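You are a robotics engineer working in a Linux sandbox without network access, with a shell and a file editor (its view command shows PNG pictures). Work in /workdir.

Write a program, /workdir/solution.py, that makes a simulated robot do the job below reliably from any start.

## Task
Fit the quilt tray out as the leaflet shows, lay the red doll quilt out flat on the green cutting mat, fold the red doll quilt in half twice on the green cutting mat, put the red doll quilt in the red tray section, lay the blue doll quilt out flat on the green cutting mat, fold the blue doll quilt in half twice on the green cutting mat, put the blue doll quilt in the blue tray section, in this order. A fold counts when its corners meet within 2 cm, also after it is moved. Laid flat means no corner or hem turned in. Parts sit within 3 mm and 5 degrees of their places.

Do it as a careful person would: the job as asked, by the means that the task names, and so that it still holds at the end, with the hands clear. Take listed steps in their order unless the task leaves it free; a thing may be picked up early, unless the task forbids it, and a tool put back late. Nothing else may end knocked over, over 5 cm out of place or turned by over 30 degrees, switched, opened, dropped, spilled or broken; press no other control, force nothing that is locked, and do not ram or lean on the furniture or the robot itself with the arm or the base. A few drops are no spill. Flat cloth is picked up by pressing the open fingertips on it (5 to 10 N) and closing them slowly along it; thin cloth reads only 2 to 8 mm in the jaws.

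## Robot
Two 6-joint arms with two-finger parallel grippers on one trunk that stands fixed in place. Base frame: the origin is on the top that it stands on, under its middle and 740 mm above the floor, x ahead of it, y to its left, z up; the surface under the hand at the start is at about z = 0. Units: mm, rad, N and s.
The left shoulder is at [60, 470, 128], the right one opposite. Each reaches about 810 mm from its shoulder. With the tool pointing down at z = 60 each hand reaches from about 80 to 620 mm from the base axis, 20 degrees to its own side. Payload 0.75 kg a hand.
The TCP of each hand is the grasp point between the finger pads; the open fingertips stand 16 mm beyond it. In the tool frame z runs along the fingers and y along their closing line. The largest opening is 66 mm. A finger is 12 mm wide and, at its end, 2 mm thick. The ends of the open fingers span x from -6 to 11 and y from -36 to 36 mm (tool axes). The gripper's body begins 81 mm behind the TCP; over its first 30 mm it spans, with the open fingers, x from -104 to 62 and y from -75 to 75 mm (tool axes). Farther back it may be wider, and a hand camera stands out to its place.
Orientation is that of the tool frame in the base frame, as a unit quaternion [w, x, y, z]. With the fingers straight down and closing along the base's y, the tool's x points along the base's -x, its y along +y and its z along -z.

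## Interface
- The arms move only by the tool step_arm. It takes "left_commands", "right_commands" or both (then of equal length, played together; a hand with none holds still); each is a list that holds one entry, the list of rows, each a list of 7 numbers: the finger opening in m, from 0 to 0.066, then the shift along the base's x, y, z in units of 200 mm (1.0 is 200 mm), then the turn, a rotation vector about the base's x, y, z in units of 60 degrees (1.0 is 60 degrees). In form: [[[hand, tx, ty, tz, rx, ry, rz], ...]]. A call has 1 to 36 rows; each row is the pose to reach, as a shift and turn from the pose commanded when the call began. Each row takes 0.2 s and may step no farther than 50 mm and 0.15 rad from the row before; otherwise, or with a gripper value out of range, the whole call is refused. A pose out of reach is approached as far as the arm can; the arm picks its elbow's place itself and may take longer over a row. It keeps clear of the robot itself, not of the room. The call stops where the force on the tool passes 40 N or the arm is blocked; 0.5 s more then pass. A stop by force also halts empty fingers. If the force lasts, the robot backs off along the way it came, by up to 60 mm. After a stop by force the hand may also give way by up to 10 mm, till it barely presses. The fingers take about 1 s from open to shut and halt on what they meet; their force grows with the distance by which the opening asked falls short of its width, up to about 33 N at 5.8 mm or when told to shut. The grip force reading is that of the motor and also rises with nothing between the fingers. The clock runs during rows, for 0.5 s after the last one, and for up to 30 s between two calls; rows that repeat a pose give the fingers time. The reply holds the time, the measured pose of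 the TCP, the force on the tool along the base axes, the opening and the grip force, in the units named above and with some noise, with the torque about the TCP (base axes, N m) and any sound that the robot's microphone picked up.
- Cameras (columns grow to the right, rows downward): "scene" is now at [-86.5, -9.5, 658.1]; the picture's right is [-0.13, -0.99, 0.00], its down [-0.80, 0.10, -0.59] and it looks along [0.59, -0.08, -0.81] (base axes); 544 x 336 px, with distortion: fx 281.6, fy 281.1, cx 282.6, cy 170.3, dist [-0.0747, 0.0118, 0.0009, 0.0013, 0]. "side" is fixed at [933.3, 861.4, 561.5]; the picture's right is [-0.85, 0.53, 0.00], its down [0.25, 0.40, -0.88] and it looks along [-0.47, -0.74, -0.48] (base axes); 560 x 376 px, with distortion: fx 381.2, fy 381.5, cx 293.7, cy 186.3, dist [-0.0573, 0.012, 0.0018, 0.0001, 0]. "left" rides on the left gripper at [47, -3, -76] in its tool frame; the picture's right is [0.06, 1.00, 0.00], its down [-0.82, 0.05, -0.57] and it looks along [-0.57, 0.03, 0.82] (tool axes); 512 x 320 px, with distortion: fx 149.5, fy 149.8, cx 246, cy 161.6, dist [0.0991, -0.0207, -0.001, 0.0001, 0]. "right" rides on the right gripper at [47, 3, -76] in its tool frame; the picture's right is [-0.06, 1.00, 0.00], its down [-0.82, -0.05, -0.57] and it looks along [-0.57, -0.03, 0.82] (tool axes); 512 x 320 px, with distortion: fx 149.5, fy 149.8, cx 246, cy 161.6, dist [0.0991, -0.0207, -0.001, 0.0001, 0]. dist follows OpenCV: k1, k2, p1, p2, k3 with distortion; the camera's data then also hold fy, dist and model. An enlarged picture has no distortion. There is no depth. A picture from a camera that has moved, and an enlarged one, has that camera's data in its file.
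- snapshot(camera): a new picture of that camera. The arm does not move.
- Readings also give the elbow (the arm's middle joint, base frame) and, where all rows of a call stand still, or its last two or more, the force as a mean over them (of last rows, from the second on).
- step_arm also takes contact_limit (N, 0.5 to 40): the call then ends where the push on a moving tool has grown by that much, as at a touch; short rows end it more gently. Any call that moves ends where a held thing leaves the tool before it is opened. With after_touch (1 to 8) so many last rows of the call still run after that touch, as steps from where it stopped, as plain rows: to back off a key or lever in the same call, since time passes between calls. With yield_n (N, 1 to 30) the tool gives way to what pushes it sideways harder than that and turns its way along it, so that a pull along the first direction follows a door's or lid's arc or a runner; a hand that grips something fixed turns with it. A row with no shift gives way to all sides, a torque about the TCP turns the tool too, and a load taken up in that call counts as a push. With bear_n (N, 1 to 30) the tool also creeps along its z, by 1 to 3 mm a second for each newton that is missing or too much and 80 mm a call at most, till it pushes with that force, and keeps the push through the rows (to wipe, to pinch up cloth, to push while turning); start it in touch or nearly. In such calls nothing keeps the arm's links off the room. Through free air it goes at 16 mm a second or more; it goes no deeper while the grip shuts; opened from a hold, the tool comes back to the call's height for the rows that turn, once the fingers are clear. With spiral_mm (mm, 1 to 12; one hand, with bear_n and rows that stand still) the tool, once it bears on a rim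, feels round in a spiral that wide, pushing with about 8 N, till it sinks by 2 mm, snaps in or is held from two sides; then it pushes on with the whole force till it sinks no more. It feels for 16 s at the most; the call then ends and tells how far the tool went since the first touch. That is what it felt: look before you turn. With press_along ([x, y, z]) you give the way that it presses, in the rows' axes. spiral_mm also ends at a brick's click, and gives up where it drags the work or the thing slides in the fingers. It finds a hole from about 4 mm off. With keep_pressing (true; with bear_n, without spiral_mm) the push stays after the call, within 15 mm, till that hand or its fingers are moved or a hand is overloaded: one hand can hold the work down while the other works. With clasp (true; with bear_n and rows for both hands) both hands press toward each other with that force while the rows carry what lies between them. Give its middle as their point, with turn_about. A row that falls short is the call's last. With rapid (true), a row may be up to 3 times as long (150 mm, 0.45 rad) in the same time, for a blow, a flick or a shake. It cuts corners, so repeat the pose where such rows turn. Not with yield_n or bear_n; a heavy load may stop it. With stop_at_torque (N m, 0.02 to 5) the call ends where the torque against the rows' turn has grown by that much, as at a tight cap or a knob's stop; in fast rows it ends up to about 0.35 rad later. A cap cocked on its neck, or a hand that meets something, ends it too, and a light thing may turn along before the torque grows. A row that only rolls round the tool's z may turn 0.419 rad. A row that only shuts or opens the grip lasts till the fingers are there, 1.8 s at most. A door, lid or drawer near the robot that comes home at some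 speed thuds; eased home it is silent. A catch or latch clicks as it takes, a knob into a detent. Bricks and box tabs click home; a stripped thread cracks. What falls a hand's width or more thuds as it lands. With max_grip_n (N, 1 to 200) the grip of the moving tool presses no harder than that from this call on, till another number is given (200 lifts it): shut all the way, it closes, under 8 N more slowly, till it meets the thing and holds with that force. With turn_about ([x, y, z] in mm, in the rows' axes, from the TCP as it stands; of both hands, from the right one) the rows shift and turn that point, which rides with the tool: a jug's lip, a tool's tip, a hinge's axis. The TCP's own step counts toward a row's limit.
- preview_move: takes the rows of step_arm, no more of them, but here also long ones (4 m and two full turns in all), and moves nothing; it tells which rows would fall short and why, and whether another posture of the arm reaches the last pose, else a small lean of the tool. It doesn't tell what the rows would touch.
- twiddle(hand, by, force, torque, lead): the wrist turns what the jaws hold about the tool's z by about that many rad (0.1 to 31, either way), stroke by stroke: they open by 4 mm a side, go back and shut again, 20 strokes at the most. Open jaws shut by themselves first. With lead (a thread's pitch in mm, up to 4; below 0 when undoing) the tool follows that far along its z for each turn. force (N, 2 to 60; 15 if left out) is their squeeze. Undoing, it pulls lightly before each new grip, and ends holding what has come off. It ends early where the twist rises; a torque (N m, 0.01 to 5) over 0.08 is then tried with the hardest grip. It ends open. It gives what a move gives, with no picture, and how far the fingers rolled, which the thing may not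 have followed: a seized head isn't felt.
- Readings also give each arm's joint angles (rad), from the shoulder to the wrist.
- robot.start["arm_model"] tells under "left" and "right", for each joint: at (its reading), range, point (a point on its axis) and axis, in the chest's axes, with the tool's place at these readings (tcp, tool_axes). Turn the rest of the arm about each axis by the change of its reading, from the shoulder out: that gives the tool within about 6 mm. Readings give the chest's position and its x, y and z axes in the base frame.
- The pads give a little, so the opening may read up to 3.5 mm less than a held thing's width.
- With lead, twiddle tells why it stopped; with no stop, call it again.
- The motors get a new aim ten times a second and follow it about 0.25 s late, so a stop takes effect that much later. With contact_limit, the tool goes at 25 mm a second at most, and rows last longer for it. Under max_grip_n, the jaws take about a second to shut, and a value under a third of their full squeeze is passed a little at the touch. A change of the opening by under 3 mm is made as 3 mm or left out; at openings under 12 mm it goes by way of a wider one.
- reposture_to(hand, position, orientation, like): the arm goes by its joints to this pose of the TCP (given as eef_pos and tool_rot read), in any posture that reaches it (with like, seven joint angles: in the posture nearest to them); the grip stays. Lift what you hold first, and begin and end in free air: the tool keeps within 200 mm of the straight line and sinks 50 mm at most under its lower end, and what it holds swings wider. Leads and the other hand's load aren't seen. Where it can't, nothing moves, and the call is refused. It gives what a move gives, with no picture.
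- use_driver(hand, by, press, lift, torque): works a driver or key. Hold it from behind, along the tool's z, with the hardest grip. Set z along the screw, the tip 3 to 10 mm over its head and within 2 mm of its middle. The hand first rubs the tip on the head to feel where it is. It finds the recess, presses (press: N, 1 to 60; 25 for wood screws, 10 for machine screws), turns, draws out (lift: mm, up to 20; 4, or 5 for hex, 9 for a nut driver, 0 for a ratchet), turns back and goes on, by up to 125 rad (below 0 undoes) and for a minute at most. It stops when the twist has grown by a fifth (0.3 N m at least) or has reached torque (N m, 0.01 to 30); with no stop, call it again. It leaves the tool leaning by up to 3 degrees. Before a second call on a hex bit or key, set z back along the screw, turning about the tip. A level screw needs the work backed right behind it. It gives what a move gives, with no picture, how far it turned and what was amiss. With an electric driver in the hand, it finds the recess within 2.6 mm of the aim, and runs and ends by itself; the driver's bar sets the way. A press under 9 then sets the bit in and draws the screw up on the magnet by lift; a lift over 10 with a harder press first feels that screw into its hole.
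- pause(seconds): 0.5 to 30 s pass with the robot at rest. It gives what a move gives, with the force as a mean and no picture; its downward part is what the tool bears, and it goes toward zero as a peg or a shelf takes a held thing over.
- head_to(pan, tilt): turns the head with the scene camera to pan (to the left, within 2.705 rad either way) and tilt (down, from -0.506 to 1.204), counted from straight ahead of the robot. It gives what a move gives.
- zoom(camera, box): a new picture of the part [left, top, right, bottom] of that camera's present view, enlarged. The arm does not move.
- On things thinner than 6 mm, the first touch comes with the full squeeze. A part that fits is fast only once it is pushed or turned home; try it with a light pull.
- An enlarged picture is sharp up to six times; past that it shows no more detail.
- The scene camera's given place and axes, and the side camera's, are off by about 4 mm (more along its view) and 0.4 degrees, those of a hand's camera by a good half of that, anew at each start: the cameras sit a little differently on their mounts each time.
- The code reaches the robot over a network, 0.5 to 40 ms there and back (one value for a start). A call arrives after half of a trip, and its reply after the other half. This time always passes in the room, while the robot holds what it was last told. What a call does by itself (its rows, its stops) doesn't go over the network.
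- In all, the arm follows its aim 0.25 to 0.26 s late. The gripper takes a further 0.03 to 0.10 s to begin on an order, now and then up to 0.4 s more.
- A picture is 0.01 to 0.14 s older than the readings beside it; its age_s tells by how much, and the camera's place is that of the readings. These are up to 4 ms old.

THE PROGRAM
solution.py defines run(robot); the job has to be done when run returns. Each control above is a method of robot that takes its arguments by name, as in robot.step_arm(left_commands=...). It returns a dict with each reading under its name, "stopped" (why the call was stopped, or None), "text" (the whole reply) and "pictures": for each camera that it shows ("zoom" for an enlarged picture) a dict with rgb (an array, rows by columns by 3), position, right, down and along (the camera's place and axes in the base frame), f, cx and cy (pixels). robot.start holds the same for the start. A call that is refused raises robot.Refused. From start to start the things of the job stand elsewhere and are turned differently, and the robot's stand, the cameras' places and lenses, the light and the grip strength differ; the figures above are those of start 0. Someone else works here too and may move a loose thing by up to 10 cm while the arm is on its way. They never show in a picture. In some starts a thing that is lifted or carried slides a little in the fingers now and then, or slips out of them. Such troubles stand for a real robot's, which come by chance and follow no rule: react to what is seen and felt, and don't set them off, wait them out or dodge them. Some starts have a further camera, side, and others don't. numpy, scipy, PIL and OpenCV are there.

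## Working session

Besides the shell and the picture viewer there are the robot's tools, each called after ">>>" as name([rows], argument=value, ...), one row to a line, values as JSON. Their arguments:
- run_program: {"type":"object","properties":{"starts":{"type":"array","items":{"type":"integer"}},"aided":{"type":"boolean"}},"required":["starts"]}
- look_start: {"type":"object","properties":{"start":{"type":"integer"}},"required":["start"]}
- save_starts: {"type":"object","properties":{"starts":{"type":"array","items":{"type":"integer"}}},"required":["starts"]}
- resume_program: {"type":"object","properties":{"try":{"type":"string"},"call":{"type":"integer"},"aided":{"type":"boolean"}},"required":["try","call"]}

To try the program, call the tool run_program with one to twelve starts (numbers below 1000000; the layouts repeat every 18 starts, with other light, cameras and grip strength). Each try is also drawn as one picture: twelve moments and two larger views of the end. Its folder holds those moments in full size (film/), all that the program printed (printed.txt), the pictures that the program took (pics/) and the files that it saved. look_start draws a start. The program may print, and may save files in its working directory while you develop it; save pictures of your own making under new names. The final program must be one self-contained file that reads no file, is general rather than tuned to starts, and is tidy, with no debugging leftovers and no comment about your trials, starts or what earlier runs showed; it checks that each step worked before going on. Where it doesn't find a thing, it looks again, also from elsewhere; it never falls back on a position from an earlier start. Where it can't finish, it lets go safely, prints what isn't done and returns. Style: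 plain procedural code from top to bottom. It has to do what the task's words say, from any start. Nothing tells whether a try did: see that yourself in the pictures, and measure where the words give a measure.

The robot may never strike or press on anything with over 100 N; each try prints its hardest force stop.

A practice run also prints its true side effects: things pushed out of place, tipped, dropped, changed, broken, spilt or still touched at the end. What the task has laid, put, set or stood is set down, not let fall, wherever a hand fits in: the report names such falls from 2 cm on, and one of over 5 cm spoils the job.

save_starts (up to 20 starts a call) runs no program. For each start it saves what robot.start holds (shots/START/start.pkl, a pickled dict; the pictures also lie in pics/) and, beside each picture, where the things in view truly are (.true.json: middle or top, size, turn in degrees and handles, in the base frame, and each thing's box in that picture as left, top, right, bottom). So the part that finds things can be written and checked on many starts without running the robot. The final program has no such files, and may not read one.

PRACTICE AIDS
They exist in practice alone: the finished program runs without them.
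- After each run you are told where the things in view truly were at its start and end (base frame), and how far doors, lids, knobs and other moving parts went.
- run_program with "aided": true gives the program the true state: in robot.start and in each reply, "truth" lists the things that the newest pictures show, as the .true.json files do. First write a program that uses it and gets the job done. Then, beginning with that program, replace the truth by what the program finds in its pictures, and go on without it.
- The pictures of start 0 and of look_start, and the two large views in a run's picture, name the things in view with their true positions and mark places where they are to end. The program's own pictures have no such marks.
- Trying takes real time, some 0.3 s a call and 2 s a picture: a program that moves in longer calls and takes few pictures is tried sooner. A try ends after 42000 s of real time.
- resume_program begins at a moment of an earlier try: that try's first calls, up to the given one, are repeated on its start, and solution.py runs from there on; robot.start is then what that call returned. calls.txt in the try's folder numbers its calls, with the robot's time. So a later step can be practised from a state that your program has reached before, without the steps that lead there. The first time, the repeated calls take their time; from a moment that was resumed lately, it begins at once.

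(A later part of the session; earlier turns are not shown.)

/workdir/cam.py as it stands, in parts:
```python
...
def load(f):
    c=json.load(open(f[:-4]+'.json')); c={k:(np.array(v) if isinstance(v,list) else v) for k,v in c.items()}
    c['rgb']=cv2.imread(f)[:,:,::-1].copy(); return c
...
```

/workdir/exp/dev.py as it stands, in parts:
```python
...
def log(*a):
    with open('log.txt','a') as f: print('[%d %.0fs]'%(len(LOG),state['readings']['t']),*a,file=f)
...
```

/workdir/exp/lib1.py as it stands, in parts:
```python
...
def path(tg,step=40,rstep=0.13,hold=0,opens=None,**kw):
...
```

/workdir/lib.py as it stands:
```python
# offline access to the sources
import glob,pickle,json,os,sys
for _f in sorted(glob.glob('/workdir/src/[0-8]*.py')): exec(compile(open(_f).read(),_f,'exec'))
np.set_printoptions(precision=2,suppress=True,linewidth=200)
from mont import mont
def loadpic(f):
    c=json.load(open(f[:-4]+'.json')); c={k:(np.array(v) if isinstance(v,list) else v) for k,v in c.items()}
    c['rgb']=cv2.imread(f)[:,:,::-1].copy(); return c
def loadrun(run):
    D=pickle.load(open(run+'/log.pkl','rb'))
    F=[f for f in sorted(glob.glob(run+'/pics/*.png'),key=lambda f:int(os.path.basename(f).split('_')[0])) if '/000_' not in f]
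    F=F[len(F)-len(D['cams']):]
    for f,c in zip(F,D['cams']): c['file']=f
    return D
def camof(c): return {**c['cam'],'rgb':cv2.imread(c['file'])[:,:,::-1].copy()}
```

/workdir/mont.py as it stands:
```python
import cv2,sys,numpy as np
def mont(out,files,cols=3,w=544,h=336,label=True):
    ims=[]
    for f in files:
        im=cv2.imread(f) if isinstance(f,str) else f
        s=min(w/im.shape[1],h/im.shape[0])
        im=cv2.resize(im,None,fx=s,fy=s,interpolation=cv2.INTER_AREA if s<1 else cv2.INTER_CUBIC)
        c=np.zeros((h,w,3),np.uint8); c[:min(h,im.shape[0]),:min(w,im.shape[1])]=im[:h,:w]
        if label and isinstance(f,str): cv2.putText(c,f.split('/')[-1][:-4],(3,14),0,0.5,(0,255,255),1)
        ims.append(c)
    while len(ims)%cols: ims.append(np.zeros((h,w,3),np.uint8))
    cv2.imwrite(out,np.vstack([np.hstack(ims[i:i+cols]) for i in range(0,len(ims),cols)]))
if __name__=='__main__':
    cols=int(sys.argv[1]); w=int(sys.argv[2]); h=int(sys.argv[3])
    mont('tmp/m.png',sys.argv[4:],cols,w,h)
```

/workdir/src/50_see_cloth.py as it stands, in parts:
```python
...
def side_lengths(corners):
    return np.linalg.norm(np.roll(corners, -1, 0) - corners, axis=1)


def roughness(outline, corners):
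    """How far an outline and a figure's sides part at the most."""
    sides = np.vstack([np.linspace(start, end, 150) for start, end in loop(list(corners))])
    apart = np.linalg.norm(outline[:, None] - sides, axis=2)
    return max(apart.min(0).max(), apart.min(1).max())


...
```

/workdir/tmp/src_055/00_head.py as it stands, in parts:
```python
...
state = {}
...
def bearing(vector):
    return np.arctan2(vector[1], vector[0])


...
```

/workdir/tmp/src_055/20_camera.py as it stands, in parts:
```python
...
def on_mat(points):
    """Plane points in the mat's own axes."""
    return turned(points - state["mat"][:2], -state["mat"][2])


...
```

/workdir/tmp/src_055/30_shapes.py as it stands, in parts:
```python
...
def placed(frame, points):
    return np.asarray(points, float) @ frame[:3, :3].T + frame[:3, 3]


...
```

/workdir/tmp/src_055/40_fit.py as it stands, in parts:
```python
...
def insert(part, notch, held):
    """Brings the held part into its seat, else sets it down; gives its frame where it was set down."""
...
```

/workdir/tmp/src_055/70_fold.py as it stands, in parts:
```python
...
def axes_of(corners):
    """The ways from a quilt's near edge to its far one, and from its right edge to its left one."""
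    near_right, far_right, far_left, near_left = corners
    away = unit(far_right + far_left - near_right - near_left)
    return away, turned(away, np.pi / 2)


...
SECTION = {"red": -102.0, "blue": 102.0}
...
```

```bash
cd /workdir; cat > tmp/t5.py <<'E'
import sys; sys.path.insert(0,'/workdir')
from lib import *
for run in sorted(glob.glob('runs/049*')):
    D=loadrun(run)
    for k,c in enumerate(D['cams']):
        if 'tray' in c and 'put_away' in c['tag'] and c['C'] is not None:
            col=c['tag'].split()[0]; T=c['tray']; C=placed(np.linalg.inv(T),c['C']); C=C[np.argsort(C[:,2])]
            q=[t for t in c['truth'] if t['name']==col+' doll quilt'][0]; tr=[t for t in c['truth'] if 'tray' in t['name']][0]
            print(run[-2:],col,(C-[SECTION[col],0,0]).round().astype(int).tolist(),'centre-tray',(np.array(q['centre'])[:2]-np.array(tr.get('top',tr.get('centre')))[:2]-[SECTION[col],0]).round())
print(q); print(tr)
E
python3 tmp/t5.py; cat summ.py | head -60
```

```text
34 red [[-62, -80, 9], [-60, -85, 15], [-66, -88, 18], [-71, -71, 25]] centre-tray [-3. -6.]
34 blue [[-83, -56, 51], [-81, -42, 62], [-81, -100, 64], [-82, -58, 75]] centre-tray [-12. -60.]
35 red [[-59, -85, 9], [-78, -89, 12], [-77, -87, 20], [-63, -69, 27]] centre-tray [ -9. -10.]
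35 blue [[-67, -66, 10], [-79, -75, 12], [-79, -85, 16], [-75, -73, 25]] centre-tray [-10.  -8.]
36 red [[-71, -63, 9], [-26, 50, 9], [-84, -76, 11], [-79, -49, 20]] centre-tray [-6.  9.]
36 blue [[-90, -80, 9], [-85, -65, 9], [-67, -63, 9], [-89, -69, 22]] centre-tray [-13.   0.]
37 red [[-69, -73, 10], [-73, -74, 16], [-73, -88, 19], [-70, -74, 33]] centre-tray [-7. -8.]
37 blue [[-71, -67, 10], [-70, -73, 17], [-72, -87, 22], [-74, -69, 34]] centre-tray [-9. -3.]
38 red [[-67, -95, 50], [-80, -103, 64], [-65, -72, 64], [-81, -82, 66]] centre-tray [ -9. -49.]
38 blue [[-68, -93, 9], [-67, -69, 9], [-85, -61, 13], [-86, -60, 24]] centre-tray [-8. -8.]
39 red [[-65, -85, 10], [-70, -86, 16], [-62, -90, 21], [-74, -71, 34]] centre-tray [-8. -9.]
39 blue [[-53, -76, 9], [-73, -82, 9], [-78, -84, 13], [-86, -61, 21]] centre-tray [-10.  -6.]
40 red [[-65, -75, 9], [-72, -84, 13], [-77, -83, 18], [-74, -66, 26]] centre-tray [-5. -9.]
40 blue [[-77, -66, 9], [-81, -87, 12], [-78, -71, 14], [-77, -71, 26]] centre-tray [ -9. -12.]
41 red [[-58, -73, 9], [-69, -69, 13], [-70, -93, 15], [-79, -73, 25]] centre-tray [-8. -4.]
41 blue [[-54, -58, 9], [-75, -88, 9], [-77, -57, 9], [-88, -53, 15]] centre-tray [-10.   0.]
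42 red [[-67, -86, 9], [-73, -88, 14], [-71, -91, 21], [-77, -72, 27]] centre-tray [-10. -14.]
42 blue [[-73, -78, 9], [-71, -79, 15], [-66, -94, 19], [-81, -72, 28]] centre-tray [-12.  -8.]
44 red [[-54, -201, 181], [-81, -202, 202], [-76, -200, 213], [-90, -159, 224]] centre-tray [ -34. -146.]
44 blue [[-76, -71, 9], [-83, -70, 14], [-83, -84, 17], [-82, -64, 25]] centre-tray [-13.  -9.]
{'name': 'blue doll quilt', 'centre': [467.0, -363.0, 20.0], 'corners': [[402.0, -290.0, 19.0], [395.0, -437.0, 17.0], [534.0, -432.0, 9.0], [544.0, -303.0, 20.0]], 'top_z': 50.0, 'own_corners': [[395.0, -423.0, 14.0], [402.0, -425.0, 9.0], [396.0, -417.0, 25.0], [395.0, -437.0, 17.0]], 'lies_open': 0.27}
{'name': 'oak quilt tray', 'centre': [378.0, -354.0, 25.0], 'size': [212.0, 406.0, 50.0], 'yaw': -92.0, 'tilt': 0, 'foot_top_z': [0.0, 50.0]}
# summ.py runs... : one line per quilt attempt, from the truth beside the pictures
import sys,pickle,re,numpy as np
def unit(v): return v/np.linalg.norm(v)
def perp(v): return np.array([-v[1],v[0]])
def ax(c): a=unit(c[1]+c[2]-c[0]-c[3]); return a,perp(a)
def I(v): return ','.join('%d'%round(x) for x in v)
def attempts(run):
    D=pickle.load(open(run+'/log.pkl','rb')); A=[]; cur=None; lays=''; used=D['state'].get('used',[])
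    for k,c in enumerate(D['cams']):
        tag=c['tag'] or ''; C=c.get('C'); ph=tag.split()[-1] if tag else ''
        if 'outline' in c and 'layers' not in c and ph in('lay_by_hem','lay_by_corner'): lays+=ph[7].upper()
        if C is None: continue
        if c.get('accepted') and 'corners' in c and c['corners'] is not None and min(np.linalg.norm(c['corners'][i]-c['corners'][i-1]) for i in range(4))>240:
            F=c['corners']; o=[int(np.argmin(np.linalg.norm(C[:,:2]-F[j],axis=1))) for j in (0,1,2,3)]
            cur=dict(run=run,colour=tag.split()[0],lays=lays,order=o,flat=C[o],seenflat=F,k=k,st={},par=[u[2] for u in used if u[0]>k][:3]); A.append(cur); lays=''; continue
        if cur is None or (tag.split()[0] in('red','blue') and tag.split()[0]!=cur['colour']): continue
        name=c.get('stage') or (('in' if ph=='put_away' else None) if 'tray' in c else ph if 'outline' in c else None)
        if name and name not in cur['st'] and not name.startswith('lay'): cur['st'][name]=dict(c,C=C[cur['order']],k=k)
    return D,A
def pack(C,out):
    d=C[1:,:2]-C[0,:2]; al=d@out; ac=d@perp(out); sp=max(np.linalg.norm(a[:2]-b[:2]) for a in C for b in C)
    return 'al[%s] ac[%s] S%d'%(I(al),I(ac),round(sp))
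def line(a):
    S=a['st']; f=a['flat']; aw,lw=ax(f[:,:2]); p=a['par'][0] if a['par'] else {}
    s='%s %-8s k%d w%d b%d p%d'%(a['colour'][0],a['lays'],a['k'],np.linalg.norm(f[0]-f[3]),p.get('bite',0),p.get('press',0))
    if 'f1shut' in S: s+=' g%.1f/%.1f'%(S['f1shut']['gap']['right'],S['f1shut']['gap']['left'])
    ok=lambda c:'' if c.get('accepted') else '!REJ'
    if 'fold_like_page' in S:
        C=S['fold_like_page']['C']; r=(C[1]-C[0])[:2]; l=(C[2]-C[3])[:2]; s+=' F1 R(%s) L(%s)%s'%(I([-r@aw,-r@lw]),I([-l@aw,l@lw]),ok(S['fold_like_page']))
    if 'turn_strip' in S:
        C=S['turn_strip']['C']; out=unit((C[0]-C[3])[:2]); s+=ok(S['turn_strip'])
        if 'f2shut' in S: s+=' g%.1f'%S['f2shut']['gap']['left']
        if 'fold_by_end' in S: s+=' | F2 '+pack(S['fold_by_end']['C'],out)+ok(S['fold_by_end'])
    if 'turn_to_right_hand' in S:
        c=S['turn_to_right_hand']; out=-ax(c['corners'])[0] if c.get('accepted') else np.array([0,-1.]); s+=' | T '+pack(c['C'],out)+ok(c)
    if 'pashut' in S: s+=' g%.1f'%S['pashut']['gap']['right']
    if 'in' in S: s+=' | IN '+pack(S['in']['C'],-S['in']['tray'][:2,1])+' z%d-%d'%(S['in']['C'][:,2].min(),S['in']['C'][:,2].max())
    return s
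if __name__=='__main__':
    for run in sys.argv[1:]:
        try: D,A=attempts(run)
        except FileNotFoundError: print(run,'no log'); continue
        txt=open(run+'/log.txt').read()
        print(run.split('/')[-1],'takes%d'%len(re.findall(r'take \.\.\.',txt)),'t=%d'%max(l['r'].get('t',0) for l in D['log']),'EXC '+txt.strip().splitlines()[-1][:100] if 'Traceback' in txt else '')
        for a in A: print('  ',line(a))
```

```bash
cd /workdir; cat > tmp/t6.py <<'E'
import sys; sys.path.insert(0,'/workdir')
from lib import *
import collections
R=collections.defaultdict(list)
for run in sorted(glob.glob('runs/049*')+glob.glob('runs/055*')):
    try: D=pickle.load(open(run+'/log.pkl','rb'))
    except: continue
    for k,c in enumerate(D['cams']):
        if c.get('corners') is not None and 'outline' in c:
            F=c['corners']; state['mat']=c['mat']; ph=c['tag'].split()[-1]
            R[run[5:8],ph if not ph.startswith('lay') else 'flat'].append(np.r_[F.mean(0)-c['mat'][:2],np.degrees(bearing(axes_of(F)[0])),abs(on_mat(F)).max(),side_lengths(F),roughness(c['outline'],F)])
for k,v in R.items():
    v=np.array(v); print(k,len(v)); print('  min',v.min(0).round(),'\n  med',np.median(v,0).round(),'\n  max',v.max(0).round())
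E
python3 tmp/t6.py; grep -h "FOLDED.*False" -B2 runs/055*/log.txt runs/049*/log.txt | cut -c1-200 | head -30
```

```text
('049', 'flat') 26
  min [-39.  17.  -3. 171. 277. 275. 278. 273.   4.] 
  med [-31.  28.   0. 180. 279. 296. 282. 300.   6.] 
  max [-13.  40.   2. 187. 301. 302. 301. 308.   8.]
('049', 'fold_like_page') 35
  min [-118.   13.   -4.  171.  128.  268.  132.  274.    3.] 
  med [-101.   29.    1.  181.  147.  293.  145.  298.    7.] 
  max [-22.  42.   2. 197. 299. 299. 301. 313.  15.]
('049', 'turn_strip') 23
  min [-28.  42.  31. 181. 267. 135. 264. 134.   5.] 
  med [-25.  44.  35. 187. 288. 139. 287. 146.   7.] 
  max [-23.  48.  37. 192. 298. 152. 307. 155.  15.]
('049', 'fold_by_end') 20
  min [-99.  -4.  31. 183. 130. 132. 135. 134.   4.] 
  med [-88.   3.  34. 191. 141. 143. 150. 144.   8.] 
  max [-82.   9.  39. 210. 152. 150. 163. 161.  17.]
('049', 'turn_to_right_hand') 20
  min [-73.  92.  86. 167. 136. 127. 145. 128.   5.] 
  med [-71.  95.  88. 176. 146. 139. 158. 142.   8.] 
  max [-67.  98.  90. 183. 157. 146. 168. 155.  16.]
('055', 'flat') 32
  min [-38.  19.  -4. 172. 273. 276. 276. 279.   4.] 
  med [-31.  28.  -0. 183. 281. 294. 282. 300.   6.] 
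  max [-14.  42.   5. 188. 301. 299. 303. 306.   8.]
('055', 'fold_by_hem') 32
  min [-99.   6.  -3. 158. 131. 277. 133. 275.   4.] 
  med [-87.  18.   0. 167. 141. 298. 145. 293.   6.] 
  max [-73.  29.   5. 182. 158. 302. 154. 303.  12.]
('055', 'turn_strip') 32
  min [-28.  41.  32. 177. 267. 135. 263. 138.   4.] 
  med [-26.  43.  35. 184. 288. 144. 285. 145.   7.] 
  max [-22.  45.  38. 188. 293. 153. 293. 159.  11.]
('055', 'fold_by_end') 32
  min [-87.  -3.  31. 169. 130. 138. 135. 135.   3.] 
  med [-81.   3.  35. 182. 141. 146. 145. 149.   7.] 
  max [-69.  16.  40. 190. 154. 157. 154. 163.  14.]
[295 490s] TRUE red fold_by_end [[190, -25, 12], [197, -25, 5], [206, -57, 3], [329, 96, 3]] open 0.36 top 34.0
[295 490s] SEEN [[273, -151], [392, -58], [380, 101], [184, -24]] [151. 160. 232. 155.] rough 23
[295 490s] FOLDED red 4 False
--
[429 753s] TRUE blue fold_by_end [[213, -33, 9], [206, -53, 18], [307, 92, 6], [204, -44, 3]] open 0.35 top 37.0
[429 753s] SEEN [[283, -150], [394, -61], [371, 131], [212, -54]] [143. 194. 244. 120.] rough 44
[429 753s] FOLDED blue 4 False
--
[284 447s] TRUE red fold_by_end [[312, 153, 3], [202, 0, 5], [202, 27, 3], [187, 14, 16]] open 0.37 top 39.0
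[284 447s] SEEN [[275, -94], [390, -9], [368, 149], [188, 20]] [143. 159. 222. 144.] rough 32
[284 447s] FOLDED red 4 False
```

```bash
cd /workdir; python3 summ.py runs/049* | grep "IN " | sed 's/.*| T /T /' | cut -c1-200; python3 - <<'E'
import sys; sys.path.insert(0,'/workdir')
from lib import *
D=loadrun('runs/055_start36')
for c in D['cams']:
    if 'outline' in c: cam=camof(c); print(cam['rgb'].shape,cam['f']); break
print(sorted({(cv2.imread(c['file']).shape,round(c['cam']['f'])) for c in D['cams'][:40] if c['name']=='scene'}))
E
```

```text
T al[0,4,-10] ac[2,-6,-4] S14 g11.2 | IN al[5,7,-10] ac[2,-4,-8] S18 z9-25
T al[-7,4,-16] ac[-23,-22,-13] S24 g12.0 | IN al[-42,-58,-44] ac[-1,1,-2] S58 z51-75
T al[-1,0,-16] ac[-21,-19,-3] S24 g10.0 | IN al[4,2,-16] ac[-19,-18,-4] S25 z9-27
T al[6,15,6] ac[-8,-9,-2] S17 g11.1 | IN al[9,19,7] ac[-12,-12,-8] S22 z9-24
T al[-3,10,-10] ac[-18,-31,-19] S32 g14.2 | IN al[113,126,99] ac[-45,-59,-53] S139 z9-20
T al[-1,14,5] ac[-15,-20,-19] S25 g14.5 | IN al[2,17,6] ac[-17,-23,-21] S28 z9-22
T al[-6,10,-4] ac[-4,-5,5] S17 g10.1 | IN al[1,15,1] ac[-4,-5,-1] S16 z9-32
T al[2,19,3] ac[-2,-2,1] S19 g10.8 | IN al[6,20,2] ac[1,-2,-3] S20 z9-33
T al[-1,-1,-17] ac[-23,-25,-10] S25 g10.9 | IN al[7,-14,-23] ac[-13,-14,2] S34 z50-66
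T al[-21,12,-14] ac[-18,-3,-16] S36 g10.1 | IN al[-8,24,-9] ac[-18,-1,-19] S37 z9-24
T al[-7,3,-13] ac[-6,-1,-6] S17 g10.6 | IN al[1,5,-14] ac[-5,3,-9] S22 z9-33
T al[0,0,-18] ac[-14,-21,-22] S28 g10.8 | IN al[6,8,-15] ac[-20,-25,-33] S36 z9-21
T al[2,5,-14] ac[-11,-14,-9] S19 g10.3 | IN al[9,8,-9] ac[-7,-12,-9] S18 z9-26
T al[-4,13,-10] ac[-4,-8,-3] S24 g10.4 | IN al[5,21,5] ac[-1,-4,0] S21 z9-26
T al[-12,18,5] ac[-6,-4,-9] S30 g9.8 | IN al[-4,20,0] ac[-11,-12,-21] S24 z9-25
T al[-10,19,-14] ac[-20,-24,-30] S33 g10.5 | IN al[-1,30,-5] ac[-23,-21,-34] S38 z9-15
T al[-6,1,-16] ac[-10,-9,-12] S19 g10.7 | IN al[2,5,-14] ac[-6,-4,-10] S20 z9-27
T al[-4,12,-8] ac[1,3,-5] S22 g10.0 | IN al[1,16,-6] ac[2,7,-8] S27 z9-28
T al[-5,8,-9] ac[-10,-8,1] S19 g15.0 | IN al[1,-1,-42] ac[-27,-22,-36] S55 z181-224
T al[-7,12,-9] ac[-4,-4,1] S22 g10.6 | IN al[-2,12,-8] ac[-7,-7,-6] S20 z9-25
(333, 544, 3) 372.6
[((333, 544, 3), 373), ((333, 544, 3), 566), ((333, 544, 3), 584), ((333, 544, 3), 585), ((333, 544, 3), 588), ((333, 544, 3), 609), ((333, 544, 3), 638), ((333, 544, 3), 644), ((333, 544, 3), 648), ((333, 544, 3), 651), ((333, 544, 3), 658), ((333, 544, 3), 689), ((333, 544, 3), 731), ((336, 544, 3), 239)]
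```

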